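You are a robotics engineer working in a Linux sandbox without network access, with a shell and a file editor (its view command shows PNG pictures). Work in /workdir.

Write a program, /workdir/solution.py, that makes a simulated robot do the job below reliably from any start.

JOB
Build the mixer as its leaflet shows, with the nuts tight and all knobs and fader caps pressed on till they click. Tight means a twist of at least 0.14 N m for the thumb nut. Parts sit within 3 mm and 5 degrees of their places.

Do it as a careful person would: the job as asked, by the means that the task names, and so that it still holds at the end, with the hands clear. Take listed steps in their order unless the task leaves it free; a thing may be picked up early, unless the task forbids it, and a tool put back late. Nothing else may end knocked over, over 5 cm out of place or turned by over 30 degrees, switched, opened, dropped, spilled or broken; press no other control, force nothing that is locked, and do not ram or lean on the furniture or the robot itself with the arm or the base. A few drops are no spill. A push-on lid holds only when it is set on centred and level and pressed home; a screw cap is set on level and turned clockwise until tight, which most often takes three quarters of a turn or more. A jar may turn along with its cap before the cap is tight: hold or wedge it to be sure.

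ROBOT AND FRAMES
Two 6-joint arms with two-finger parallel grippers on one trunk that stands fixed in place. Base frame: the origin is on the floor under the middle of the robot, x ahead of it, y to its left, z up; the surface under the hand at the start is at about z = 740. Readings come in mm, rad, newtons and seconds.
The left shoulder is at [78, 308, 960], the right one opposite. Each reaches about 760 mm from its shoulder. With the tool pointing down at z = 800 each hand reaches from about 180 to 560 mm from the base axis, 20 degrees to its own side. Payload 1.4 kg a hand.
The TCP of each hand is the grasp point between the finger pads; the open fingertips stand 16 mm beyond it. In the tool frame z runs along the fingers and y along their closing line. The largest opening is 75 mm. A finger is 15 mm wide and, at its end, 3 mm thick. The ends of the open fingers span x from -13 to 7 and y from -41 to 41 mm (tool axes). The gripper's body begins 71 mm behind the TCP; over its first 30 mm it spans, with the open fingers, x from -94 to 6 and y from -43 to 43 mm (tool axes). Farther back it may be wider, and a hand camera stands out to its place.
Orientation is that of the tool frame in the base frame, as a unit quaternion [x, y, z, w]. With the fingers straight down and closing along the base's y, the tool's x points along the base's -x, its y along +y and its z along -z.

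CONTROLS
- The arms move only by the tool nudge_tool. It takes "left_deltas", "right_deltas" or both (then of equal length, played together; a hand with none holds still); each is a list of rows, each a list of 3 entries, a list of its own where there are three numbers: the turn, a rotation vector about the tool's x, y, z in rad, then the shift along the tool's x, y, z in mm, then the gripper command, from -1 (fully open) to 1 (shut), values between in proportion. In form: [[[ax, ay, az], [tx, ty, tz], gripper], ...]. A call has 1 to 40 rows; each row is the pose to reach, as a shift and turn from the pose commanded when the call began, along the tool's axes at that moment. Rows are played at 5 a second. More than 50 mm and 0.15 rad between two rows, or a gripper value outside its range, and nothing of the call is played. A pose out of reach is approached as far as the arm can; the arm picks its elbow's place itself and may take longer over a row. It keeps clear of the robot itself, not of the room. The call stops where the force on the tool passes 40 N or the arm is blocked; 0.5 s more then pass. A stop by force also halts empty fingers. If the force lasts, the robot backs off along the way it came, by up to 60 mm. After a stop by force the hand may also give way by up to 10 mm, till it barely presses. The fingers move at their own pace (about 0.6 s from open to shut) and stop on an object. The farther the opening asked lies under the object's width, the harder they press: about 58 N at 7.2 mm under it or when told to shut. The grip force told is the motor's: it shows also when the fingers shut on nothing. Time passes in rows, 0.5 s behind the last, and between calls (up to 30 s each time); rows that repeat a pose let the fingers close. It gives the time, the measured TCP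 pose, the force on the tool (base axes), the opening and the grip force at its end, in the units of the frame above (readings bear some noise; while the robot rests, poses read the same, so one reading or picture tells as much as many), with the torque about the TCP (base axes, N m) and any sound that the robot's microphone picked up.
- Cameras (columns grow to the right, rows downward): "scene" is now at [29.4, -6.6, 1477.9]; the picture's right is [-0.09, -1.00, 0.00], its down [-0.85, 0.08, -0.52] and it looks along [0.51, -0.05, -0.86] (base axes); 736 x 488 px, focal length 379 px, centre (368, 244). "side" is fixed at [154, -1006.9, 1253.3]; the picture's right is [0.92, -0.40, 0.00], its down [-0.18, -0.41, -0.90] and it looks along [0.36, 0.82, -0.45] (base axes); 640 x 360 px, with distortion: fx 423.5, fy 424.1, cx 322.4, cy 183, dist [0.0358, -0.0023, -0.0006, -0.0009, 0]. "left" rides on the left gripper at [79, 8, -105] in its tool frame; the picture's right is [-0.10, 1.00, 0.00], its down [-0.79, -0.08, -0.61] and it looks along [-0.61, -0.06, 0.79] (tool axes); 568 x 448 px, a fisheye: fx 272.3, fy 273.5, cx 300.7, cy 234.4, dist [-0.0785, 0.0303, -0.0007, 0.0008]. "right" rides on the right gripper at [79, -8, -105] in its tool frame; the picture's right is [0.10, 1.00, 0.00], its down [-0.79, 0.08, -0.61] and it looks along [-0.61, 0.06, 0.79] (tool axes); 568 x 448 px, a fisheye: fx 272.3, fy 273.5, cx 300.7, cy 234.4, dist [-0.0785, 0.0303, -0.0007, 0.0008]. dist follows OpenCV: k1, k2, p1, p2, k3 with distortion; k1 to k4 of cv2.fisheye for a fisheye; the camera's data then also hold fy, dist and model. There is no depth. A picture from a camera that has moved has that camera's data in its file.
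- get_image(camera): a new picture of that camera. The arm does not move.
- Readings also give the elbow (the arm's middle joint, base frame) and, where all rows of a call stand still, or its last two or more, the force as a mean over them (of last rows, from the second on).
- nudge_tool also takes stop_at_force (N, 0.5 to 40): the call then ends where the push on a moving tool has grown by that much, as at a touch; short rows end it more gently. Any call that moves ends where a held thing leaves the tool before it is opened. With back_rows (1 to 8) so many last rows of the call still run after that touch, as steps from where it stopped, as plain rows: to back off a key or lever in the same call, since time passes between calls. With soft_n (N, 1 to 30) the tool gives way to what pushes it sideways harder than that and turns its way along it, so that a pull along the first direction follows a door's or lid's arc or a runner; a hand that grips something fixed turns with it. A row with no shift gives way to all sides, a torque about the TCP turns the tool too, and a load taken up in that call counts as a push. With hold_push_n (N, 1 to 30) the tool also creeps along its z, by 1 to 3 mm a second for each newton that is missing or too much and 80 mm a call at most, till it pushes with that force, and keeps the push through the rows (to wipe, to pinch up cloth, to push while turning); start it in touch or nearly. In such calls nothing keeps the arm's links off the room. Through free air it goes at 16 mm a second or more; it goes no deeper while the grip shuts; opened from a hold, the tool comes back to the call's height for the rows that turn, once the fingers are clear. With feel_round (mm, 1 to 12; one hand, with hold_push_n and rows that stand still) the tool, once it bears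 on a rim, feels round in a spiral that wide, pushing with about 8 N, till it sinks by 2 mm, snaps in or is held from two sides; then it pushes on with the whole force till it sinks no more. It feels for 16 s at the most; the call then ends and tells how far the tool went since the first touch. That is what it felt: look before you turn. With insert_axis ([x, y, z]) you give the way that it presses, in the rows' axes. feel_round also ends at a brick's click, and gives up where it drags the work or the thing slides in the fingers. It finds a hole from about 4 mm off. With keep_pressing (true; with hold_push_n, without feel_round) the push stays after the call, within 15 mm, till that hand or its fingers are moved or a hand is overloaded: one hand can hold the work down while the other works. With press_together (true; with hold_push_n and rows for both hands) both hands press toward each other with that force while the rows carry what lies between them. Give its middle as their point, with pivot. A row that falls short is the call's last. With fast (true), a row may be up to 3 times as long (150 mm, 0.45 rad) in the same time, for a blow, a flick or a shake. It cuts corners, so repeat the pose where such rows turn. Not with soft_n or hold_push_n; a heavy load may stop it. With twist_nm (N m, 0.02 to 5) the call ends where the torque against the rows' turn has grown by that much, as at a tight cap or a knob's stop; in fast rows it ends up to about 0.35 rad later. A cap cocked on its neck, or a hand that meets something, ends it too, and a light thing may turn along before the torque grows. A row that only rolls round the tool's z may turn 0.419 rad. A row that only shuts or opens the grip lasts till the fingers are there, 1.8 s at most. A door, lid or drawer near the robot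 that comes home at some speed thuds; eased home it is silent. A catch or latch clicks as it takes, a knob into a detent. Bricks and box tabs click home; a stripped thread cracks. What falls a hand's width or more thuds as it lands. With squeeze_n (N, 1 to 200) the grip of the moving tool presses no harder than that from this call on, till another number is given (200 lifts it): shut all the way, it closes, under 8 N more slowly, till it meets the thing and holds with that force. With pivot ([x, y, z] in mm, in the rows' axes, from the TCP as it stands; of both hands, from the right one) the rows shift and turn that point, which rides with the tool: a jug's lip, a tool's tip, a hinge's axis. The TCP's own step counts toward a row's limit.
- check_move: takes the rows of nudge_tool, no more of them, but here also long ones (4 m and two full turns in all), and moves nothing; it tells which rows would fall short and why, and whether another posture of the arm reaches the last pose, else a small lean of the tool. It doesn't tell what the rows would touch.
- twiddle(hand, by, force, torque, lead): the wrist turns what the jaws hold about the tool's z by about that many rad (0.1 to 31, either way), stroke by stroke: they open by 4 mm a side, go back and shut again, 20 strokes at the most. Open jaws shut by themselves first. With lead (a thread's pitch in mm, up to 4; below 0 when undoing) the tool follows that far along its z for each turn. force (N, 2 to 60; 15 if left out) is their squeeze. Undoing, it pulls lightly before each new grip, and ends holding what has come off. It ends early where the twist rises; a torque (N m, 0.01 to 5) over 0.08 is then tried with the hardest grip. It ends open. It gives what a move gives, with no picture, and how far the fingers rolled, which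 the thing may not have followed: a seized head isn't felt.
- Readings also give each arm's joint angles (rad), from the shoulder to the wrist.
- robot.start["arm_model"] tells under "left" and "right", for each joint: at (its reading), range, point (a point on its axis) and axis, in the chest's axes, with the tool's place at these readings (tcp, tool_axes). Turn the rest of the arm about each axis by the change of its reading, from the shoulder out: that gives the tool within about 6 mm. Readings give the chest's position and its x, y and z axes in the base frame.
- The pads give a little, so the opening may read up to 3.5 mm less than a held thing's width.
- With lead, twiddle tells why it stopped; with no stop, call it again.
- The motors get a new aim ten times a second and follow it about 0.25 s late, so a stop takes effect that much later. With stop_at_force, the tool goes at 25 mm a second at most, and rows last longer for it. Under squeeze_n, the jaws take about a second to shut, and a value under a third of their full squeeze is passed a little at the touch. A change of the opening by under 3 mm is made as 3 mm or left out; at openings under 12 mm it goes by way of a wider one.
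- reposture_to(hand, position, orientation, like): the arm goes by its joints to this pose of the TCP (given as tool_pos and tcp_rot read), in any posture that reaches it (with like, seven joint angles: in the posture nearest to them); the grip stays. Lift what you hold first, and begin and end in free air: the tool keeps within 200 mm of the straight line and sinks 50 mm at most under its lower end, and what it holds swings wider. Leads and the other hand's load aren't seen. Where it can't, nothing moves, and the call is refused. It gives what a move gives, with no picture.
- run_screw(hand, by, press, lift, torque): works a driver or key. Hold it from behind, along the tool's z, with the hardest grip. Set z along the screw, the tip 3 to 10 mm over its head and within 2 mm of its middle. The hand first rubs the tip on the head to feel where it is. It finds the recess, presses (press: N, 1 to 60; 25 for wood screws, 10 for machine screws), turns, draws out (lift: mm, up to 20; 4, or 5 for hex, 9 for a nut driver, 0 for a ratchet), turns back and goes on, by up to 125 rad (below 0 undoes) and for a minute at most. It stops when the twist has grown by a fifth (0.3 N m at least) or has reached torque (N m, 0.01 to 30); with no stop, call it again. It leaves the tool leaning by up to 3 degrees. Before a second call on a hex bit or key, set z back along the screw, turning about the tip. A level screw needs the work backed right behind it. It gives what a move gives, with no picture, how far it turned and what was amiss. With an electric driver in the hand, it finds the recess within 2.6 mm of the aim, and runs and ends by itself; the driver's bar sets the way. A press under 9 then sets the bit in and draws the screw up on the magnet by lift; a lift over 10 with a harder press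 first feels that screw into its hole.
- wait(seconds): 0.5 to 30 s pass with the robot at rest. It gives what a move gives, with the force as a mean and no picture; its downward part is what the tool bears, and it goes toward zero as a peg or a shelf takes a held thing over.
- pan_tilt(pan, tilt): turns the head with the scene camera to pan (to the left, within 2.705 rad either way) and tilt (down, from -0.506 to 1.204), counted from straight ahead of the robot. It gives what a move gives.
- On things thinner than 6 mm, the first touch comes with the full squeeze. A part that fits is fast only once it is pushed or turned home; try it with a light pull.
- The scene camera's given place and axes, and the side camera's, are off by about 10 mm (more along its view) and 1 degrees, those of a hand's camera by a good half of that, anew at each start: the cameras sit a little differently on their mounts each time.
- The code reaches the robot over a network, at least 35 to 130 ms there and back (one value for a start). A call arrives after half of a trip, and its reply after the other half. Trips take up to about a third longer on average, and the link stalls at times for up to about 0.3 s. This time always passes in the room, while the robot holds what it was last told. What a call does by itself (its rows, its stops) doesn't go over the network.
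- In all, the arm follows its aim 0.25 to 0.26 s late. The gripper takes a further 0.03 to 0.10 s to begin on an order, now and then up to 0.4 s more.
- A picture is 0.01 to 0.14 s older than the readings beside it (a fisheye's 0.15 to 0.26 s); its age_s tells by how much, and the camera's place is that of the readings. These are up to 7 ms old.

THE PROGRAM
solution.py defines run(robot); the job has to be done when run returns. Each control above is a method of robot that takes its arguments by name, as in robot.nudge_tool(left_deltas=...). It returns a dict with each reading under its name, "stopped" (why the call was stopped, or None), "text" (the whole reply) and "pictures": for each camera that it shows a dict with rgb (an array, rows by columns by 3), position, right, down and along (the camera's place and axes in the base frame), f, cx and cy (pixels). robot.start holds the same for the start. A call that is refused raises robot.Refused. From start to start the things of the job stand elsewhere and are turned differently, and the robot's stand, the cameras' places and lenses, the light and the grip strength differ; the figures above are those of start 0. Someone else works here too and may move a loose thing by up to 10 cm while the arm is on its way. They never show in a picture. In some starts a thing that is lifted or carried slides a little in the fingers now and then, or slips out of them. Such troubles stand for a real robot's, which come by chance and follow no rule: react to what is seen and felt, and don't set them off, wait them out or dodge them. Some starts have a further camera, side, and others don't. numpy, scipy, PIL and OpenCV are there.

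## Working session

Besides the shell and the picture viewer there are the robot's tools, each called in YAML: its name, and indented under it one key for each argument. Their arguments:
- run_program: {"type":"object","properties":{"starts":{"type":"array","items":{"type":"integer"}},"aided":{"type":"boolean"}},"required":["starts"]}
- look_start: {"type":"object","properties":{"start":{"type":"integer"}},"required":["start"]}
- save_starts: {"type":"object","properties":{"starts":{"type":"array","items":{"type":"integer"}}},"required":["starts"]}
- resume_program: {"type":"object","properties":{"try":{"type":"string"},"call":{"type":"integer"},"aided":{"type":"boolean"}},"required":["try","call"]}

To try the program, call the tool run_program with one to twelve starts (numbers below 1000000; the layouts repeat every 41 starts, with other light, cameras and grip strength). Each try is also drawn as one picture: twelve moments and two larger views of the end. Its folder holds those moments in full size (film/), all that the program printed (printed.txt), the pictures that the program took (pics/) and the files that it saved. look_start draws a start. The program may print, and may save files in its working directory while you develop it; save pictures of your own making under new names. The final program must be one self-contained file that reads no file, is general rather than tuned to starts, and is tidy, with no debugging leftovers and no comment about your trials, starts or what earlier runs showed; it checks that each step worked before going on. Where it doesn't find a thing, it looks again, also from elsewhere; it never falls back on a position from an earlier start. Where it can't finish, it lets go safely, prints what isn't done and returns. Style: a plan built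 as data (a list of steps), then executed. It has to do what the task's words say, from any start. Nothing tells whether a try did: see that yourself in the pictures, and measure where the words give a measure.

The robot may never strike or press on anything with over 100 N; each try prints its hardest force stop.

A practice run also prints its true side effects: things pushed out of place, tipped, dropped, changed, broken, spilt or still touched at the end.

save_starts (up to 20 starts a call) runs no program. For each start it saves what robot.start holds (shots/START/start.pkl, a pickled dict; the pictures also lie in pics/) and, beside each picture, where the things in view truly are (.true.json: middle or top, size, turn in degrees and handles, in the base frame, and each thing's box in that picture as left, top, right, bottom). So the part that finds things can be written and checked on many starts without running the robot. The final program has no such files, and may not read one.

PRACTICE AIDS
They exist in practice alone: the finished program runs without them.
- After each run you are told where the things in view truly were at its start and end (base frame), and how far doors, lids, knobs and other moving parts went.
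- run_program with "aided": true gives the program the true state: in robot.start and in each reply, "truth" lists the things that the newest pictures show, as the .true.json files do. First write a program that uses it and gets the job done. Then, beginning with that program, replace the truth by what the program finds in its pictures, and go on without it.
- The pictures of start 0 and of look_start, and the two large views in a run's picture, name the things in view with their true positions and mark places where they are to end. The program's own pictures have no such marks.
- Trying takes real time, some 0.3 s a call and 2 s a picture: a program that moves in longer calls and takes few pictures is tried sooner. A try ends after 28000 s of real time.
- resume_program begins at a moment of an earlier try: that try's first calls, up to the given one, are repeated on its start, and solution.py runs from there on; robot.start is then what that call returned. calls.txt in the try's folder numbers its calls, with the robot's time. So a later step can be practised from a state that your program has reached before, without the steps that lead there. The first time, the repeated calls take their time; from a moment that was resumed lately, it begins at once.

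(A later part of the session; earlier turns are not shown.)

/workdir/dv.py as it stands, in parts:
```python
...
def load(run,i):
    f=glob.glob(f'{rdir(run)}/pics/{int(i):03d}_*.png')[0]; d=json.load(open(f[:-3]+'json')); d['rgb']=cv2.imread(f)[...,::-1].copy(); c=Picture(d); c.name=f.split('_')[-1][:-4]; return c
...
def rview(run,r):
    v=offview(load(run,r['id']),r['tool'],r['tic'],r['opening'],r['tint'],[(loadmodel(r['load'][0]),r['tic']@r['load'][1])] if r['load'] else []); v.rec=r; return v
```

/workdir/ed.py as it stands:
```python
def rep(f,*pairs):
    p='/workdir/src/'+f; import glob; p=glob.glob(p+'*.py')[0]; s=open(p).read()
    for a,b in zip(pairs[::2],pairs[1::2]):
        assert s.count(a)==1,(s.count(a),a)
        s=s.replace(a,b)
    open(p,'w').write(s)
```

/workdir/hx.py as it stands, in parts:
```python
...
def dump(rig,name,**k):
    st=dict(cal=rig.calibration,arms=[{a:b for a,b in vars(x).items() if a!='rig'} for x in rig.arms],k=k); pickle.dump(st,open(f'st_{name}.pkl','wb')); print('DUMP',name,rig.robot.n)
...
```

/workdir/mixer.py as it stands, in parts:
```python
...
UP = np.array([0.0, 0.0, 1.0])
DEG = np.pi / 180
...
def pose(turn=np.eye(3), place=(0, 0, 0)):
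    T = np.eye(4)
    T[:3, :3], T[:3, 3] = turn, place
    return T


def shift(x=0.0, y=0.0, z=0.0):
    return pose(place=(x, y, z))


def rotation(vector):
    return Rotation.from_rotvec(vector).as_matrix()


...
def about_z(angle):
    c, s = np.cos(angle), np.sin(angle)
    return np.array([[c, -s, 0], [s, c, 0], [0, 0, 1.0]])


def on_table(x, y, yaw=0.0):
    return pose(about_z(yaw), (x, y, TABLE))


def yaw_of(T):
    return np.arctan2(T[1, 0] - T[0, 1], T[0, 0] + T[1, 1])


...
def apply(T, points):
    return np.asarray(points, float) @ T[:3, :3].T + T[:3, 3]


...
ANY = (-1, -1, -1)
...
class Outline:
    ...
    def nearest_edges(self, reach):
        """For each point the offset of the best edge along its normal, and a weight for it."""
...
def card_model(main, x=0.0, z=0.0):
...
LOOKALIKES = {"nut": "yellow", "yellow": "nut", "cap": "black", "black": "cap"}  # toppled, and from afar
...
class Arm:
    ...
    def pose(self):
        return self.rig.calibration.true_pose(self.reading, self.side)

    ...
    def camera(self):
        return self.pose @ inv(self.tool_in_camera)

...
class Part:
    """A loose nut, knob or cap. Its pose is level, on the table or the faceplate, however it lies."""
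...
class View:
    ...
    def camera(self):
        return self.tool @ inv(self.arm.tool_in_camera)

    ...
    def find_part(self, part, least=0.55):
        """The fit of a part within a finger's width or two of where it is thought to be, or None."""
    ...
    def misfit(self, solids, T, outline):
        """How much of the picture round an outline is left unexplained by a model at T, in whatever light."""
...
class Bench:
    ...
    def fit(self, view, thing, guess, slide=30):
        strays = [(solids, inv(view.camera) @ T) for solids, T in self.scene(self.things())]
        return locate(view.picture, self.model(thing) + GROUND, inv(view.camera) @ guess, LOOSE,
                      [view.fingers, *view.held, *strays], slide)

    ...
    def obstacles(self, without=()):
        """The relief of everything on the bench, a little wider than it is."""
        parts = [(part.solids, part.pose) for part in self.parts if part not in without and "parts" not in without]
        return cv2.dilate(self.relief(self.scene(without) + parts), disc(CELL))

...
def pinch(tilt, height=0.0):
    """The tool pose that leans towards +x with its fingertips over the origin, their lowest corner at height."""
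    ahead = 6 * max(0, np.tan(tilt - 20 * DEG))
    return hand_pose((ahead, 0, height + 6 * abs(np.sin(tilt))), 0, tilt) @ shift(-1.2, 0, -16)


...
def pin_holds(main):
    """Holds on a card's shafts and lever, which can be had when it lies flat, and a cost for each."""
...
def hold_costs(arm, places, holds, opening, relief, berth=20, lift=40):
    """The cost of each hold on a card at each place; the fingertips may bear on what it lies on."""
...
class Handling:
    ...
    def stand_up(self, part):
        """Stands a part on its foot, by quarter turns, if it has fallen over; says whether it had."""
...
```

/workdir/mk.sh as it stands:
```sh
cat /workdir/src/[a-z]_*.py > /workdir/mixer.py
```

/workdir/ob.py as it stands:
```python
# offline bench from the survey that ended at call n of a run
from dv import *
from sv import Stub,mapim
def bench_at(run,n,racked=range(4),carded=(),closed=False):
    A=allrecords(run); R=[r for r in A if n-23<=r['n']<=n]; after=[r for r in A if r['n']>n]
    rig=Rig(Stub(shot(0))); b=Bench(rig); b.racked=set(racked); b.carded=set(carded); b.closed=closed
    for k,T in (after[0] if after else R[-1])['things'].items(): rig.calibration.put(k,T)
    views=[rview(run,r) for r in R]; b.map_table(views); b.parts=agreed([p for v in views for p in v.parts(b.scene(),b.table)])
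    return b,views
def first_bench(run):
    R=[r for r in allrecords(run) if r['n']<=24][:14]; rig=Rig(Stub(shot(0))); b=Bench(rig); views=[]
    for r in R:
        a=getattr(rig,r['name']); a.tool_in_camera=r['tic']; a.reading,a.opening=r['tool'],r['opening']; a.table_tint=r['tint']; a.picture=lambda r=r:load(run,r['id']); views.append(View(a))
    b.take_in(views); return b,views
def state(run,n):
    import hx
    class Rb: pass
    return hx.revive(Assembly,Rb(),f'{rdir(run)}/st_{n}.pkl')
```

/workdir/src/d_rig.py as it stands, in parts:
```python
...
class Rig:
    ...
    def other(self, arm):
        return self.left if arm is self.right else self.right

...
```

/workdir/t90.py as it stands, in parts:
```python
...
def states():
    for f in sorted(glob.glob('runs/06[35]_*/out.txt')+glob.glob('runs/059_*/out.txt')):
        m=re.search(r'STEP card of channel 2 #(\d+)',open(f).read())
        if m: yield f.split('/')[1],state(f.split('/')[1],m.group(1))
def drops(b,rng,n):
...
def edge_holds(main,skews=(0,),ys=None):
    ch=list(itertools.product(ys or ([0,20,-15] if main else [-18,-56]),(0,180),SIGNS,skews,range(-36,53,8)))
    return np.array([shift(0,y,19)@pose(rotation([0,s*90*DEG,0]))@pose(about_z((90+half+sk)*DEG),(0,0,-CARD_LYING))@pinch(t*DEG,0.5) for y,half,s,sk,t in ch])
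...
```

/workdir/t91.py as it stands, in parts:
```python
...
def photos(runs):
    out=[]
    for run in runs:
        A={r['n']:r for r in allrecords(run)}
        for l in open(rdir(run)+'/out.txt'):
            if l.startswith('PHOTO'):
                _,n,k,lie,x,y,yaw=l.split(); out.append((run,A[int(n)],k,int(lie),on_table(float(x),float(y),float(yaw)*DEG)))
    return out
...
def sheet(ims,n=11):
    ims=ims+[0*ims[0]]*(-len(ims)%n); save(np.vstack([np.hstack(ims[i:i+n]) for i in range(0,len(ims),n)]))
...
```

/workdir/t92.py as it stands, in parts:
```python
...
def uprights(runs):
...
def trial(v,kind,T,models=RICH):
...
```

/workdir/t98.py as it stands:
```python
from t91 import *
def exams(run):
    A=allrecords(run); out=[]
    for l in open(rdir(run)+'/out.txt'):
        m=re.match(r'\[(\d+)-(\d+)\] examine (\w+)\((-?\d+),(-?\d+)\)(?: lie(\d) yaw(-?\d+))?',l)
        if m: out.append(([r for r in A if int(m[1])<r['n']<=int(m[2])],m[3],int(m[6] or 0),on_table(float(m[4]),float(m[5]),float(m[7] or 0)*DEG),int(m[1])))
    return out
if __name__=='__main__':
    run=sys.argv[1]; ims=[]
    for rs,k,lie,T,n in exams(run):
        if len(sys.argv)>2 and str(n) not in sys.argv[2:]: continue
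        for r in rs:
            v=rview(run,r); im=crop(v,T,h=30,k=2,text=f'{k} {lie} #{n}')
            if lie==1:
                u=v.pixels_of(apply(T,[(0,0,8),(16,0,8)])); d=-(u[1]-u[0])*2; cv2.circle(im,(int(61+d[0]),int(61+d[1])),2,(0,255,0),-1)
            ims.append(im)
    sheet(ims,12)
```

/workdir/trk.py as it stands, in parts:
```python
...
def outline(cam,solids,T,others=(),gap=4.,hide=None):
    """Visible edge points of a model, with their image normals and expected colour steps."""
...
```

View /workdir/v/a.png

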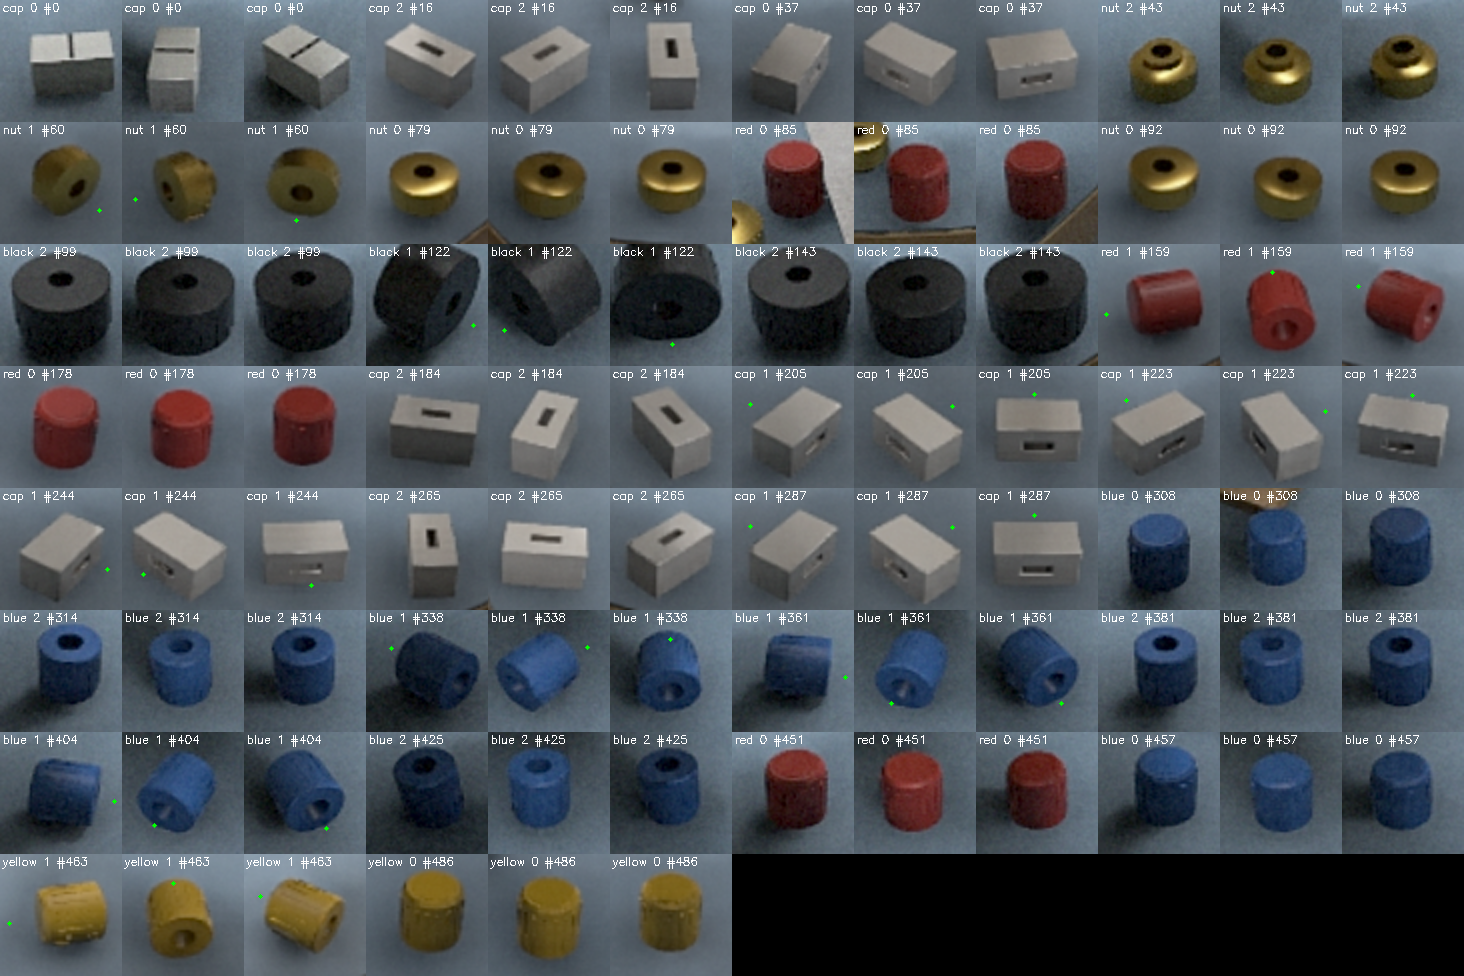

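```bash
cd /workdir && cat > e1.py <<'EOF'
from ed import rep
rep('c','(0, -0.02), ANY, tracked=False, flat=True)\n        T[[','(0, -0.02), ANY, flat=True)\n        T[[','(0, -0.02), ANY, tracked=False, flat=True)','(0, -0.02), ANY, flat=True)')
EOF
python e1.py && sh mk.sh && cat > t99.py <<'EOF'
from t98 import *
from t92 import uprights
import multiprocessing as mp
def groups():
    G=[]
    for _,g in itertools.groupby(photos(['069_start96','069_start100']),lambda p:(p[0],p[2],p[3])):
        g=list(g)[:3]; G.append((g[0][0],[p[1] for p in g],*g[0][2:]))
    for rs,k,lie,T,n in exams('070_start96'):
        if n in(122,244,361,404): T=T@pose(about_z(np.pi))
        if n==37: lie=1; T=on_table(*T[:2,3],.65)
        G.append(('070_start96',rs,k,lie,T))
    return G+[(p[0],[p[1]],*p[2:]) for p in uprights([x.split('/')[-1] for x in glob.glob('runs/063_*')])]
def one(g):
    run,rs,k,lie,T=g; V=[rview(run,r) for r in rs]; P=on_table(*T[:2,3]+(3,-2),1.)
    trials=[Part(kind,P,1,l) for kind in sorted({k,LOOKALIKES.get(k,k)}) for l in range(3)]
    trials=[Part(t.kind,t.pose@pose(about_z(yaw*DEG)),1,t.lie) for t in trials for yaw in range(0,360 if t.lie==1 else 180 if t.has_sides else 1,30)]
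    out=[]
    for view in V:
        fits={t:f for t in trials if (f:=view.find_part(t,0.35))}; best=max(fits.values(),key=lambda f:f.merit,default=None)
        if best and best.quality>.6:
            row=[]
            for t in trials:
                if t not in fits: row.append((np.inf,0,0,0,0,0)); continue
                f=fits[t]; m=np.array([s.flat for s in t.solids]+[False])[f.outline.owner]; st=f.outline.nearest_edges(1.5)[1]
                row.append((view.misfit(t.solids,f.pose,best.outline),f.quality,m.sum(),f.found[m].sum(),st[m].sum(),yaw_of(view.camera@f.pose)))
            out.append(row)
    return dict(k=k,lie=lie,yaw=yaw_of(T),n=rs[0]['n'],run=run,trials=[(t.kind,t.lie,yaw_of(t.pose)) for t in trials],rows=np.array(out))
if __name__=='__main__':
    with mp.Pool(2) as pool: R=pool.map(one,groups())
    pickle.dump(R,open('lie.pkl','wb'))
EOF
OMP_NUM_THREADS=1 python t99.py; cat > t100.py <<'EOF'
import pickle,numpy as np,itertools
R=pickle.load(open('lie.pkl','rb'))
def judge(r,a,th,d1,mode):
    T=r['trials']; X=r['rows']
    if len(X)==0: return None
    ok=np.array([k==r['k'] and l==r['lie'] and (l!=1 or np.cos(y-r['yaw'])>.5) for k,l,y in T])
    d=np.array([.02*(l>0)+d1*(l==1 and k!='cap') for k,l,y in T]); s=np.array([.1*(k!=r['k'])+9*(k!=r['k'] and l==0) for k,l,y in T])
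    for x in X:
        ev=(x[:,3+mode]-th*x[:,2])/(x[:,2]+6)
        s=s+np.minimum(np.log(x[:,0]/x[:,0].min()),.6)+d-a*ev
    return (s[~ok].min()-s[ok].min())/len(X)
if __name__=='__main__':
  for mode,ths in((0,(.3,.45,.6)),(1,(.2,.3,.4))):
    for a,th,d1 in itertools.product((0,.2,.4,.8),ths,(.08,)):
        m=[(judge(r,a,th,d1,mode),r) for r in R]; m=[(x,r) for x,r in m if x is not None]
        print(mode,a,th,d1,'multi',np.round(sorted(x for x,r in m if r['run'][:3]!='063')[:5],2),'single',np.round(sorted(x for x,r in m if r['run'][:3]=='063')[:5],2))
EOF
python t100.py
```

```text
0 0 0.3 0.08 multi [-0.01 -0.01 -0.01  0.    0.01] single [-0.05 -0.03 -0.01  0.03  0.03]
0 0 0.45 0.08 multi [-0.01 -0.01 -0.01  0.    0.01] single [-0.05 -0.03 -0.01  0.03  0.03]
0 0 0.6 0.08 multi [-0.01 -0.01 -0.01  0.    0.01] single [-0.05 -0.03 -0.01  0.03  0.03]
0 0.2 0.3 0.08 multi [0.   0.01 0.03 0.03 0.03] single [-0.07 -0.03  0.05  0.05  0.06]
0 0.2 0.45 0.08 multi [-0.01  0.    0.    0.01  0.03] single [-0.07 -0.03  0.05  0.06  0.07]
0 0.2 0.6 0.08 multi [-0.03 -0.02 -0.01 -0.01  0.02] single [-0.07 -0.03  0.05  0.05  0.06]
0 0.4 0.3 0.08 multi [0.   0.01 0.01 0.04 0.05] single [-0.08 -0.03  0.05  0.06  0.08]
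0 0.4 0.45 0.08 multi [-0.02 -0.    0.01  0.01  0.01] single [-0.08 -0.03  0.05  0.06  0.09]
0 0.4 0.6 0.08 multi [-0.04 -0.03 -0.03 -0.02 -0.02] single [-0.11 -0.03  0.04  0.05  0.06]
0 0.8 0.3 0.08 multi [-0.05  0.02  0.04  0.05  0.09] single [-0.16 -0.07 -0.03  0.04  0.05]
0 0.8 0.45 0.08 multi [-0.03 -0.02 -0.02  0.    0.  ] single [-0.18 -0.03  0.01  0.05  0.06]
0 0.8 0.6 0.08 multi [-0.08 -0.08 -0.08 -0.05 -0.05] single [-0.25 -0.03  0.02  0.03  0.04]
1 0 0.2 0.08 multi [-0.01 -0.01 -0.01  0.    0.01] single [-0.05 -0.03 -0.01  0.03  0.03]
1 0 0.3 0.08 multi [-0.01 -0.01 -0.01  0.    0.01] single [-0.05 -0.03 -0.01  0.03  0.03]
1 0 0.4 0.08 multi [-0.01 -0.01 -0.01  0.    0.01] single [-0.05 -0.03 -0.01  0.03  0.03]
1 0.2 0.2 0.08 multi [-0.    0.01  0.01  0.01  0.02] single [-0.04 -0.03  0.05  0.05  0.06]
1 0.2 0.3 0.08 multi [-0.01 -0.    0.    0.    0.01] single [-0.04 -0.03  0.05  0.06  0.06]
1 0.2 0.4 0.08 multi [-0.02 -0.02 -0.01 -0.    0.01] single [-0.04 -0.03  0.05  0.06  0.06]
1 0.4 0.2 0.08 multi [0.01 0.01 0.02 0.02 0.03] single [-0.09 -0.03  0.05  0.06  0.08]
1 0.4 0.3 0.08 multi [-0.01 -0.01 -0.    0.    0.03] single [-0.09 -0.03  0.05  0.06  0.11]
1 0.4 0.4 0.08 multi [-0.04 -0.03 -0.03 -0.01  0.01] single [-0.09 -0.03  0.05  0.06  0.12]
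1 0.8 0.2 0.08 multi [-0.01  0.01  0.02  0.03  0.03] single [-0.2  -0.03  0.05  0.06  0.12]
1 0.8 0.3 0.08 multi [-0.04 -0.01 -0.01  0.01  0.01] single [-0.2  -0.03  0.05  0.06  0.12]
1 0.8 0.4 0.08 multi [-0.09 -0.05 -0.05 -0.04 -0.02] single [-0.19 -0.03  0.05  0.06  0.12]
```

```bash
cd /workdir && cat > t101.py <<'EOF'
from t100 import *
np.set_printoptions(precision=2,suppress=True,linewidth=170)
for r in R:
    m=judge(r,.3,.3,.08,0)
    if m is not None and m<.065:
        T=r['trials']; X=r['rows']; print(r['run'],r['n'],r['k'],r['lie'],'%.2f'%m)
        ok=np.array([k==r['k'] and l==r['lie'] and (l!=1 or np.cos(y-r['yaw'])>.5) for k,l,y in T])
        d=np.array([.02*(l>0)+.08*(l==1 and k!='cap') for k,l,y in T])
        s=sum(np.minimum(np.log(x[:,0]/x[:,0].min()),.6)+d-.3*(x[:,3]-.3*x[:,2])/(x[:,2]+6) for x in X)
        for sel in(ok,~ok):
            i=np.where(sel,s,9).argmin(); print('    ',T[i][:2],round(T[i][2]*57.3),*['| %.2f q%.2f %d/%d'%(np.log(x[i,0]/x[:,0].min()),x[i,1],x[i,3],x[i,2]) for x in X])
EOF
python t101.py
```

```text
069_start96 150 black 1 0.06
     ('black', 1) -123 | 0.00 q0.86 8/14 | 0.01 q0.78 3/12 | 0.00 q0.75 4/14
     ('black', 1) 87 | 0.07 q0.77 0/0 | 0.02 q0.78 0/0 | 0.06 q0.67 0/0
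069_start96 220 blue 1 0.01
     ('blue', 1) 57 | 0.00 q0.85 0/0 | 0.00 q0.82 0/0 | 0.16 q0.79 0/0
     ('blue', 1) -93 | 0.10 q0.92 0/0 | 0.19 q0.87 8/8 | 0.03 q0.75 0/0
069_start96 286 cap 1 0.05
     ('cap', 1) 57 | 0.00 q0.77 1/6 | 0.00 q1.00 0/0 | 0.00 q0.74 15/18
     ('cap', 1) -93 | 0.01 q0.77 6/11 | 0.00 q1.00 0/0 | 0.02 q0.63 1/18
069_start100 147 black 1 0.01
     ('black', 1) 57 | 0.00 q0.82 2/14 | 0.00 q0.96 0/0 | 0.04 q0.82 4/19
     ('black', 1) -93 | 0.00 q0.80 0/0 | 0.06 q0.73 0/13 | 0.00 q0.91 0/0
069_start100 169 yellow 1 0.05
     ('yellow', 1) -93 | 0.01 q0.96 0/0 | 0.00 q0.82 1/11 | 0.00 q0.92 0/0
     ('yellow', 1) 117 | 0.01 q0.89 4/7 | 0.14 q0.90 0/0 | 0.09 q0.97 0/0
069_start100 192 blue 1 0.04
     ('blue', 1) -63 | 0.00 q0.69 7/15 | 0.01 q0.74 7/14 | 0.00 q0.68 4/13
     ('blue', 1) 117 | 0.02 q0.65 0/0 | 0.00 q0.80 0/0 | 0.05 q0.73 0/0
070_start96 124 black 1 0.04
     ('black', 1) -33 | 0.01 q0.74 5/12 | 0.00 q0.73 13/14 | 0.01 q0.77 4/18
     ('black', 1) 177 | 0.00 q0.81 0/0 | 0.00 q0.68 0/0 | 0.00 q0.80 0/0
070_start96 246 cap 1 0.06
     ('cap', 1) 57 | 0.01 q0.74 10/16 | 0.00 q0.60 9/18 | 0.04 q0.65 7/20
     ('cap', 1) -123 | 0.00 q0.70 4/17 | 0.00 q0.56 4/18 | 0.00 q0.62 1/18
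070_start96 406 blue 1 0.01
     ('blue', 1) 27 | 0.06 q0.69 0/0 | 0.02 q0.85 4/15 | 0.00 q0.88 10/17
     ('blue', 1) -123 | 0.02 q0.70 0/0 | 0.00 q0.84 0/0 | 0.03 q0.82 0/0
063_start97 58 blue 0 0.06
     ('blue', 0) 57 | 0.04 q0.86 0/0
     ('blue', 1) 117 | 0.00 q0.80 0/0
063_start101 791 black 0 -0.03
     ('black', 0) 57 | 0.13 q0.99 0/0
     ('black', 1) 177 | 0.00 q0.52 0/0
063_start95 203 nut 0 -0.07
     ('nut', 0) 57 | 0.31 q0.68 1/14
     ('yellow', 0) 57 | 0.00 q0.84 0/0
063_start94 121 blue 0 0.05
     ('blue', 0) 57 | 0.05 q0.78 0/0
     ('blue', 1) 147 | 0.00 q0.67 0/0
```

```bash
cd /workdir && cat > t100.py <<'EOF'
import pickle,numpy as np,itertools
R=pickle.load(open('lie.pkl','rb'))
def judge(r,a,th,d1,q,d0=.02):
    T=r['trials']; X=r['rows']
    if len(X)==0: return None
    ok=np.array([k==r['k'] and l==r['lie'] and (l!=1 or np.cos(y-r['yaw'])>.5) for k,l,y in T])
    d=np.array([d0*(l>0)+d1*(l==1 and k!='cap') for k,l,y in T]); s=np.array([.1*(k!=r['k'])+9*(k!=r['k'] and l==0) for k,l,y in T])
    for x in X:
        ev=(x[:,3]-th*x[:,2])/(x[:,2]+6)
        s=s+np.minimum(np.log(x[:,0]/x[:,0].min()),.6)+d-a*ev-q*np.maximum(x[:,1],.35)
    return (s[~ok].min()-s[ok].min())/len(X)
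if __name__=='__main__':
    for a,th,d1,q in itertools.product((.3,.5),(.2,.3),(.08,.14),(0,.15,.3)):
        m=[(judge(r,a,th,d1,q),r) for r in R]; m=[(x,r) for x,r in m if x is not None]
        print(a,th,d1,q,'multi',np.round(sorted(x for x,r in m if r['run'][:3]!='063')[:6],2),'single',np.round(sorted(x for x,r in m if r['run'][:3]=='063')[:5],2))
EOF
python t100.py
```

```text
0.3 0.2 0.08 0 multi [0.01 0.02 0.02 0.04 0.05 0.06] single [-0.07 -0.03  0.05  0.05  0.06]
0.3 0.2 0.08 0.15 multi [0.   0.02 0.03 0.05 0.05 0.06] single [-0.05  0.04  0.06  0.07  0.07]
0.3 0.2 0.08 0.3 multi [0.   0.03 0.04 0.05 0.05 0.06] single [-0.06  0.05  0.08  0.09  0.11]
0.3 0.2 0.14 0 multi [0.01 0.02 0.02 0.04 0.05 0.06] single [-0.05  0.03  0.05  0.08  0.1 ]
0.3 0.2 0.14 0.15 multi [0.   0.02 0.03 0.05 0.05 0.06] single [-0.05  0.07  0.1   0.11  0.12]
0.3 0.2 0.14 0.3 multi [0.   0.03 0.04 0.05 0.05 0.06] single [-0.06  0.09  0.11  0.11  0.13]
0.3 0.3 0.08 0 multi [0.01 0.01 0.01 0.04 0.04 0.05] single [-0.07 -0.03  0.05  0.06  0.07]
0.3 0.3 0.08 0.15 multi [0.01 0.01 0.02 0.04 0.04 0.05] single [-0.05  0.04  0.06  0.07  0.09]
0.3 0.3 0.08 0.3 multi [0.01 0.01 0.03 0.03 0.04 0.04] single [-0.06  0.05  0.08  0.09  0.11]
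0.3 0.3 0.14 0 multi [0.01 0.01 0.01 0.04 0.04 0.05] single [-0.05  0.03  0.07  0.1   0.11]
0.3 0.3 0.14 0.15 multi [0.01 0.01 0.02 0.04 0.04 0.05] single [-0.05  0.09  0.1   0.1   0.12]
0.3 0.3 0.14 0.3 multi [0.01 0.01 0.03 0.03 0.04 0.04] single [-0.06  0.09  0.11  0.11  0.11]
0.5 0.2 0.08 0 multi [-0.02  0.03  0.04  0.04  0.07  0.09] single [-0.09 -0.03  0.    0.05  0.06]
0.5 0.2 0.08 0.15 multi [-0.03  0.03  0.04  0.05  0.07  0.09] single [-0.1   0.04  0.06  0.06  0.07]
0.5 0.2 0.08 0.3 multi [-0.03  0.04  0.04  0.05  0.08  0.08] single [-0.1   0.05  0.08  0.1   0.11]
0.5 0.2 0.14 0 multi [-0.02  0.03  0.04  0.04  0.07  0.09] single [-0.09  0.03  0.06  0.11  0.11]
0.5 0.2 0.14 0.15 multi [-0.03  0.03  0.04  0.05  0.07  0.09] single [-0.1   0.08  0.1   0.12  0.13]
0.5 0.2 0.14 0.3 multi [-0.03  0.04  0.04  0.05  0.08  0.08] single [-0.1   0.1   0.11  0.14  0.16]
0.5 0.3 0.08 0 multi [-0.01  0.01  0.02  0.04  0.06  0.07] single [-0.09 -0.03  0.04  0.05  0.06]
0.5 0.3 0.08 0.15 multi [-0.02  0.02  0.02  0.04  0.06  0.07] single [-0.1   0.04  0.06  0.07  0.09]
0.5 0.3 0.08 0.3 multi [-0.02  0.03  0.03  0.04  0.05  0.07] single [-0.1   0.05  0.08  0.11  0.12]
0.5 0.3 0.14 0 multi [-0.01  0.01  0.02  0.04  0.06  0.07] single [-0.09  0.03  0.09  0.11  0.12]
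0.5 0.3 0.14 0.15 multi [-0.02  0.02  0.02  0.04  0.06  0.07] single [-0.1   0.1   0.11  0.12  0.13]
0.5 0.3 0.14 0.3 multi [-0.02  0.03  0.03  0.04  0.05  0.07] single [-0.1   0.11  0.12  0.14  0.14]
```

```bash
cd /workdir && cat > e1.py <<'EOF'
from ed import rep
rep('e','''def how_it_lies(part, views):''','''def edge_support(solids, fit):
    """How well a fit's edges were found, most of all those of holes and lines."""
    marks = fit.found[np.array([solid.flat for solid in solids])[fit.outline.owner]]
    return fit.quality + (marks - 0.25).sum() / (len(marks) + 6)


def how_it_lies(part, views):''',
'0.08 * (trial.lie == 1','0.12 * (trial.lie == 1',
'''            scores += np.minimum(gaps, 0.6) + doubts
''','''            support = np.array([edge_support(trial.solids, fits[trial]) if trial in fits else 0.35 for trial in trials])
            scores += np.minimum(gaps, 0.6) + doubts - 0.3 * support
''')
rep('g','''        middle, opening, relief = corners[:, 2].max() / 2 * UP, np.ptp(corners, axis=0).max() + 14, 1.3 * relief
''','''        middle, opening = corners[:, 2].max() / 2 * UP, np.ptp(corners, axis=0).max() + 14
        relief = np.where(relief > 0, relief + 14, relief)  # the gripper's body and its camera come low over it
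''')
rep('h','for moves in range(6):','for moves in range(8):')
rep('i','''        if all(part.kind != seat.kind for part in self.bench.parts):
            any(self.stand_up(part) for part in self.bench.parts if part.kind == LOOKALIKES.get(seat.kind))
''','''        for part in [part for part in self.bench.parts if part.kind == LOOKALIKES.get(seat.kind)]:
            if all(other.kind != seat.kind for other in self.bench.parts):
                self.stand_up(part)
''')
EOF
python e1.py && sh mk.sh && cat src/d_rig.py
```

```text
# ---------------------------------------------------------------- the robot

LOOSE = (0.2, 0.2, 0.2, 50, 50, 50)
FULL_OPENING = 75.0
CRUISE = 130.0  # the height over the table at which the TCP clears everything of the kit
STRAIGHTEST_ELBOW = 0.52  # told to go straighter, the elbow may snap through
TRIM_LIMIT = np.array([0.1, 0.1, 0.1, 15, 15, 15])
BACKDROP = ([box((-5e3, 5e3), (-5e3, 5e3), (900, 910), (120, 125, 130), (120, 125, 130), tracked=False)], np.eye(4))


class Calibration:
    """A Kalman filter for the errors of both arms' readings and the places of the large things."""

    ARM_SPREAD = np.array([0.03, 0.03, 0.04, 0.06, 0.04, 0.05, 0.002, 0.006, 0.012, 0.012, 0.004, 0.008])
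    NOISE = np.diag([0.004, 0.004, 0.003, 1.2, 1.2, 1.0]) ** 2
    THINGS = ("case", "rack", "plate")

    def __init__(self):
        self.state = np.zeros(2 * len(self.ARM_SPREAD) + 3 * len(self.THINGS))
        self.covariance = np.diag(np.r_[self.ARM_SPREAD, self.ARM_SPREAD, np.ones(3 * len(self.THINGS))] ** 2)
        for side in SIGNS:  # the fingertips are only some millimetres from where they are read
            self.update(self.effects(hand_pose((420, 200 * side, 850), 0, 0), side)[3:], np.zeros(3), 25 * np.eye(3))

    def update(self, H, surprise, noise):
        S = H @ self.covariance @ H.T + noise
        if surprise @ np.linalg.solve(S, surprise) > 60:
            return False
        gain = self.covariance @ H.T @ inv(S)
        self.state += gain @ surprise
        self.covariance -= gain @ S @ gain.T
        return True

    def slot(self, thing):
        first = 2 * len(self.ARM_SPREAD) + 3 * self.THINGS.index(thing)
        return slice(first, first + 3)

    def place(self, thing):
        return on_table(*self.state[self.slot(thing)])

    def put(self, thing, T, spread=30.0):
        slot = self.slot(thing)
        self.state[slot] = *T[:2, 3], yaw_of(T)
        self.covariance[slot], self.covariance[:, slot] = 0, 0
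        self.covariance[slot, slot] = np.diag([spread, spread, spread / 200]) ** 2

    def loosen(self, thing, spread):
        slot = self.slot(thing)
        self.covariance[slot, slot] += np.diag([spread, spread, spread / 150]) ** 2

    def effects(self, reading, side):
        """How joint offsets, sag under the arm's weight and a leaning base would move the tool."""
        q = backward(reading, side)
        J = forward(q, side)[1]
        lever = -(J[5] + np.cross(J[:3].T, reading[:3, :3] @ [-35, 0, -100])[:, 2]) / 100
        lever[1:3] += np.array([5.8 * np.sin(q[1]), 0]) + 1.8 * np.sin(q[1] + q[2] - FOREARM_BEND)
        arm = reading[:3, 3] - ARM_BASE * [1, side, 1]
        H, first = np.zeros((6, len(self.state))), len(self.ARM_SPREAD) * (side < 0)
        H[:, first:first + len(self.ARM_SPREAD)] = np.c_[J, (J * lever)[:, 1:5],
                                                         np.vstack([np.eye(3), np.cross(np.eye(3), arm).T])[:, :2]]
        return H

    def true_pose(self, reading, side):
        return moved(reading, self.effects(reading, side) @ self.state)

    def reading_for(self, T, side):
        reading = T
        for _ in range(4):
            reading = moved(T, -self.effects(reading, side) @ self.state)
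        return reading

    def learn(self, thing, reading, side, thing_in_tool, height=0.0):
        """Takes in one sighting; says whether it agreed with what is known."""
        place, slot = self.place(thing) @ shift(z=height), self.slot(thing)
        seen = place @ inv(thing_in_tool)
        surprise = gap_between(self.true_pose(reading, side), seen)
        H = self.effects(reading, side)
        H[3:5, slot][:, :2] = -np.eye(2)
        H[:, slot.stop - 1] = -np.r_[UP, np.cross(UP, seen[:3, 3] - place[:3, 3])]
        return self.update(H, surprise, self.NOISE)


class Load:
    """What a hand holds: its model, its pose in the tool's frame and the range of its width in the fingers."""

    def __init__(self, kind, solids, hold, least, most):
        self.kind, self.solids, self.pose, self.least, self.most = kind, solids, inv(hold), least, most


class Arm:
    """One arm with its gripper and camera. Its goals are true poses; `aim` is what it was last told."""

    def __init__(self, rig, name, side):
        self.rig, self.name, self.side = rig, name, side
        self.read(rig.robot.start)
        self.aim, self.width = self.reading, self.opening
        self.trim, self.table_tint, self.load = np.zeros(6), None, None
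        self.table_side = np.inf  # how far out the table ends on this arm's side; a wall may stand there
        self.tool_in_camera = inv(Picture(rig.robot.start["pictures"][name]).pose) @ self.reading

    def read(self, reply):
        turn, place = reply[self.name + "_tcp_rot"], reply[self.name + "_tool_pos"]
        self.reading = pose(Rotation.from_quat(turn).as_matrix(), place)
        self.opening = reply[self.name + "_opening"]
        self.force = np.array(reply[self.name + "_wrist_force"])

    @property
    def pose(self):
        return self.rig.calibration.true_pose(self.reading, self.side)

    @property
    def camera(self):
        return self.pose @ inv(self.tool_in_camera)

    def bearing(self, place):
        out = place - ARM_BASE[:2] * [1, self.side]
        return np.arctan2(out[1], out[0])

    def aim_for(self, goal):
        aim = moved(self.rig.calibration.reading_for(goal, self.side), self.trim)
        inward = ARM_BASE[:2] * [1, self.side] - aim[:2, 3]
        for _ in range(60):
            if backward(aim, self.side)[2] > STRAIGHTEST_ELBOW:
                break
            aim = shift(*inward / norm(inward)) @ aim
        return aim

    def move(self, *goals, **options):
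        return self.rig.move({self: goals}, **options)

    def settle(self, goal, within=0.8, turn=0.5 * DEG, tries=5, known=False):
        """Goes to a goal and takes out what friction and sag leave over. known: it was told to go there."""
        for k in range(tries):
            if (k or not known) and "blocked" in (self.move(goal)["stopped"] or ""):
                raise Trouble(f"the {self.name} arm is blocked")
            miss = gap_between(self.pose, goal)
            if norm(miss[3:]) < within and norm(miss[:3]) < turn:
                break
            if k < tries - 1:
                self.trim = np.clip(self.trim + 0.8 * miss, -TRIM_LIMIT, TRIM_LIMIT)

    def drop_to(self, goal):
        """Comes down to a goal from above, again and again until friction leaves the hand right there."""
        for _ in range(5):
            self.move(shift(z=8) @ goal, goal, step=4.1)
            miss = gap_between(self.pose, goal)
            self.trim = np.clip(self.trim + 0.8 * miss, -TRIM_LIMIT, TRIM_LIMIT)
            if norm(miss[3:5]) < 0.6 and abs(miss[5]) < 1.5:
                break

    def room_aside(self, poses):
        """How far the hand and the wrist's motor stay within the table's side, for one tool pose or many."""
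        points = self.side * (HAND_CORNERS @ np.swapaxes(poses, -1, -2))[..., 1]
        wrist = poses[..., :2, 3] - poses[..., :2, :3] @ TCP_FROM_WRIST - ARM_BASE[:2] * [1, self.side]
        motor = ARM_BASE[1] + 35 + self.side * wrist[..., 1] * (1 + 70 / norm(wrist, axis=-1))
        return self.table_side - np.maximum(points.max(-1), motor)

    def off_the_wall(self, T):
        return shift(y=self.side * min(self.room_aside(T) - 15, 0)) @ T

    def within_reach(self, T):
        """The pose T, drawn back towards the shoulder if the arm cannot take it with ease."""
        T = self.off_the_wall(T)
        inward = ARM_BASE[:2] * [1, self.side] - T[:2, 3]
        for back in range(0, 160, 2):
            nearer = shift(*(inward * back / norm(inward))) @ T
            if ease(nearer, self.side) > 0:
                return nearer
        raise Trouble(f"the {self.name} arm does not reach")

    def raised(self, T, height=CRUISE):
        return self.within_reach(shift(z=max(0, TABLE + height - T[2, 3])) @ T)

    def way_to(self, goal, height=CRUISE, step=35):
        """Up, across by even turns of the joints, and down."""
        start = self.pose if self.pose[2, 3] > TABLE + height else self.raised(self.pose, height)
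        end = self.raised(goal, height)
        a, b = backward(start, self.side), backward(end, self.side)
        count = int(max(norm(gap_between(start, end)[3:]) / step, abs(b - a).max() / 0.12)) + 1
        return [self.off_the_wall(forward(a + (b - a) * k / count, self.side)[0]) for k in range(count + 1)] + [goal]

    def follow(self, way, width=None, **options):
        if self.move(*way, width=width, **options)["stopped"]:
            raise Trouble(f"the {self.name} arm was stopped on its way")

    def travel(self, goal, width=None):
        self.follow(self.way_to(goal), width)

    def lower(self, goal):
        """Goes the last bit of the way gently, and gives up if the hand meets something."""
        self.move(goal, step=6, stop_at_force=20)
        if norm(gap_between(self.pose, goal)[3:]) > 4.5:
            self.move(goal, step=3, stop_at_force=12)
            if norm(gap_between(self.pose, goal)[3:]) > 4.5:
                raise Trouble(f"the {self.name} hand met something")
        self.settle(goal, 1.2, 1 * DEG, 2, known=True)

    def relax(self):
        """Takes the push off whatever the hand touches; the arm springs back by about 0.3 mm a newton."""
        for _ in range(3):
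            self.move(shift(z=0.5 + 0.3 * max(self.force[2], 0)) @ self.pose, step=4, rest=2)
            if self.force[2] < 6:
                break

    def rise(self, height=CRUISE):
        clear = self.within_reach(backed(self.pose, 24))
        self.move(clear, self.raised(clear, height), step=20)

    def grip(self, width, squeeze=200):
        return self.rig.play({self: [self.aim] * (7 if squeeze < 200 else 3)}, width, squeeze_n=squeeze)

    def picture(self):
        return self.rig.picture(self.name)

    def fingers(self):
        return finger_model(self.opening), self.tool_in_camera

    def carried(self):
        return [(self.load.solids, self.tool_in_camera @ self.load.pose)] if self.load else []

    def find_fingers(self, picture):
        """Learns from the fingers' outline how the camera really sits on the gripper."""
        fit = locate(picture, finger_model(self.opening), self.tool_in_camera, (0.008, 0.008, 0.008, 5, 5, 5),
                     [BACKDROP], slide=35, roll=0, zoom=0.12)
        if fit.quality > 0.7:
            self.tool_in_camera = fit.pose


class Rig:
    """The robot's controls, with both arms' readings kept up to date."""

    def __init__(self, robot):
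        self.robot, self.calibration, self.clicks = robot, Calibration(), 0
        self.favourite_roll, self.setbacks = 0.0, (Trouble, ValueError, robot.Refused)
        self.left, self.right = self.arms = Arm(self, "left", 1), Arm(self, "right", -1)

    def other(self, arm):
        return self.left if arm is self.right else self.right

    def call(self, control, **arguments):
        reply = getattr(self.robot, control)(**arguments)
        for arm in self.arms:
            arm.read(reply)
        self.clicks += any(sound in str(reply.get("heard")) for sound in ("snap", "click"))
        return reply

    def check_loads(self, reply):
        for arm in self.arms:
            if arm.load and (arm.opening < arm.load.least or "left the tool" in (reply["stopped"] or "")):
                lost, arm.load = arm.load, None
                raise Trouble(f"the {lost.kind} slipped out of the {arm.name} hand")

    def picture(self, camera):
        return Picture(self.robot.get_image(camera=camera)["pictures"][camera])

    def move(self, routes, width=None, step=40.0, turn=0.14, rest=1, **options):
        """Takes each arm through its goals on straight lines, together; the grip changes on the way."""
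        aims = {arm: [arm.aim] + [arm.aim_for(goal) for goal in goals] for arm, goals in routes.items()}
        paths = {arm: [] for arm in routes}
        for leg in range(min(map(len, routes.values()))):
            gaps = {arm: gap_between(*aims[arm][leg:leg + 2]) for arm in routes}
            count = int(max(max(norm(gap[:3]) / turn, norm(gap[3:]) / step) for gap in gaps.values())) + 1
            for arm, gap in gaps.items():
                paths[arm] += [moved(aims[arm][leg], gap * (k + 1) / count) for k in range(count)]
        return self.play({arm: path + [aims[arm][-1]] * rest for arm, path in paths.items()}, width, **options)

    def drag(self, routes):
        """Follows routes against friction, a stretch at a time; says whether the hands were stopped.

        A hand that sinks under its route is raised, or it would dig in. At the end the hands make up what they trail.
        """
        lags = {arm: np.zeros(3) for arm in routes}
        for last in range(0, min(map(len, routes.values())) + 3, 4):
            stretches = {arm: np.array(goals[max(last - 3, 0):last + 1]) for arm, goals in routes.items()}
            raised = {arm: shift(z=lags[arm][2]) @ goals for arm, goals in stretches.items()}
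            if self.move(raised, step=14, rest=2)["stopped"]:
                return True
            for arm, goals in stretches.items():
                lags[arm] = np.clip(gap_between(arm.pose, goals[-1])[3:] + lags[arm] * UP, (-35, -35, 0), (35, 35, 22))
        ends = {arm: [shift(*lags[arm]) @ goals[-1]] for arm, goals in routes.items()}
        return max(norm(lag[:2]) for lag in lags.values()) > 5 and bool(self.move(ends, step=10, rest=3)["stopped"])

    def play(self, paths, width=None, **options):
        for first in range(0, max(map(len, paths.values())), 40):
            rows = {}
            for arm, path in paths.items():
                widths = np.broadcast_to(arm.width if width is None else width, len(path))[first:first + 40]
                steps, arm.width = [untwist(inv(arm.aim) @ aim) for aim in path[first:first + 40]], widths[-1]
                grips = np.clip(1 - 2 * widths / FULL_OPENING, -1, 1).tolist()
                rows[arm.name + "_deltas"] = [[s[:3].tolist(), s[3:].tolist(), grip] for s, grip in zip(steps, grips)]
            reply = self.call("nudge_tool", **rows, **options)
            if "out of reach" in reply["text"]:
                reply["stopped"] = reply["stopped"] or "out of reach"
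            for arm, path in paths.items():
                arm.aim = arm.reading if reply["stopped"] else path[first:first + 40][-1]
            self.check_loads(reply)
            if reply["stopped"]:
                break
        return reply
```

```bash
cd /workdir && cat > t102.py <<'EOF'
from t90 import *
def rails(skews,leans=(0,)):
    ch=list(itertools.product((-78,78),(0,180),SIGNS,skews,leans,range(-36,53,8)))
    return np.array([shift(0,y,19)@pose(rotation([0,(s*90+ln)*DEG,0]))@pose(about_z((90+half+sk)*DEG),(0,0,-CARD_LYING))@pinch(t*DEG,0.5) for y,half,s,sk,ln,t in ch])
if __name__=='__main__':
  rng=np.random.default_rng(0); tot=[]; bad=[]
  for name,w in states():
    for p in w.bench.parts: p.lie=0
    b=w.bench; b.racked-={1}; rel=b.obstacles(['card']); pins,eff=pin_holds(False); res=[]; sk=np.array([abs(c[2]) for c in itertools.product(range(3),(0,180),range(-40,41,10),range(11))])
    for T in drops(b,rng,30):
        r=[any(np.isfinite(hold_costs(a,T[None],H,op,rel,4)).any() for a in w.rig.arms) for H,op in((pins,PIN_OPENING),(pins[sk<=20],PIN_OPENING),(rails((0,)),52),(rails((-20,-10,0,10,20)),56),(edge_holds(False,(-20,-10,0,10,20)),58))]
        res.append(r+[r[0]|r[2],r[0]|r[3],r[1]|r[3],r[0]|r[3]|r[4],apply(T,(0,0,24))[2]-TABLE<9])
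        if not (r[0]|r[3]): bad.append((name,T,rel))
    tot+=res
  tot=np.array(tot); print(tot.mean(0),tot[tot[:,-1]].mean(0),len(tot))
  ims=[]
  for name,T,rel in bad[:24]:
    im=cv2.cvtColor(np.clip(rel*3+30*(rel>0),0,200).astype(np.uint8),cv2.COLOR_GRAY2RGB)
    for s in card_model(False):
        cv2.fillConvexPoly(im,cv2.convexHull(np.round((apply(T,s.corners)[:,1::-1]-GRID_CORNER[::-1])/CELL).astype(np.int32)),(255,80,80))
    im=np.ascontiguousarray(im[60:300,130:490][::-1,::-1]); cv2.putText(im,name+' h%.0f'%(apply(T,(0,0,24))[2]-TABLE),(2,12),0,.4,(255,255,0),1); ims.append(im)
  from t91 import sheet; sheet(ims,4)
EOF
OMP_NUM_THREADS=1 python t102.py
```

```text
[0.9  0.83 0.81 0.91 0.91 0.94 0.97 0.96 0.98 0.06] [0.94 0.89 0.66 0.83 0.89 0.97 1.   1.   1.   1.  ] 540
```

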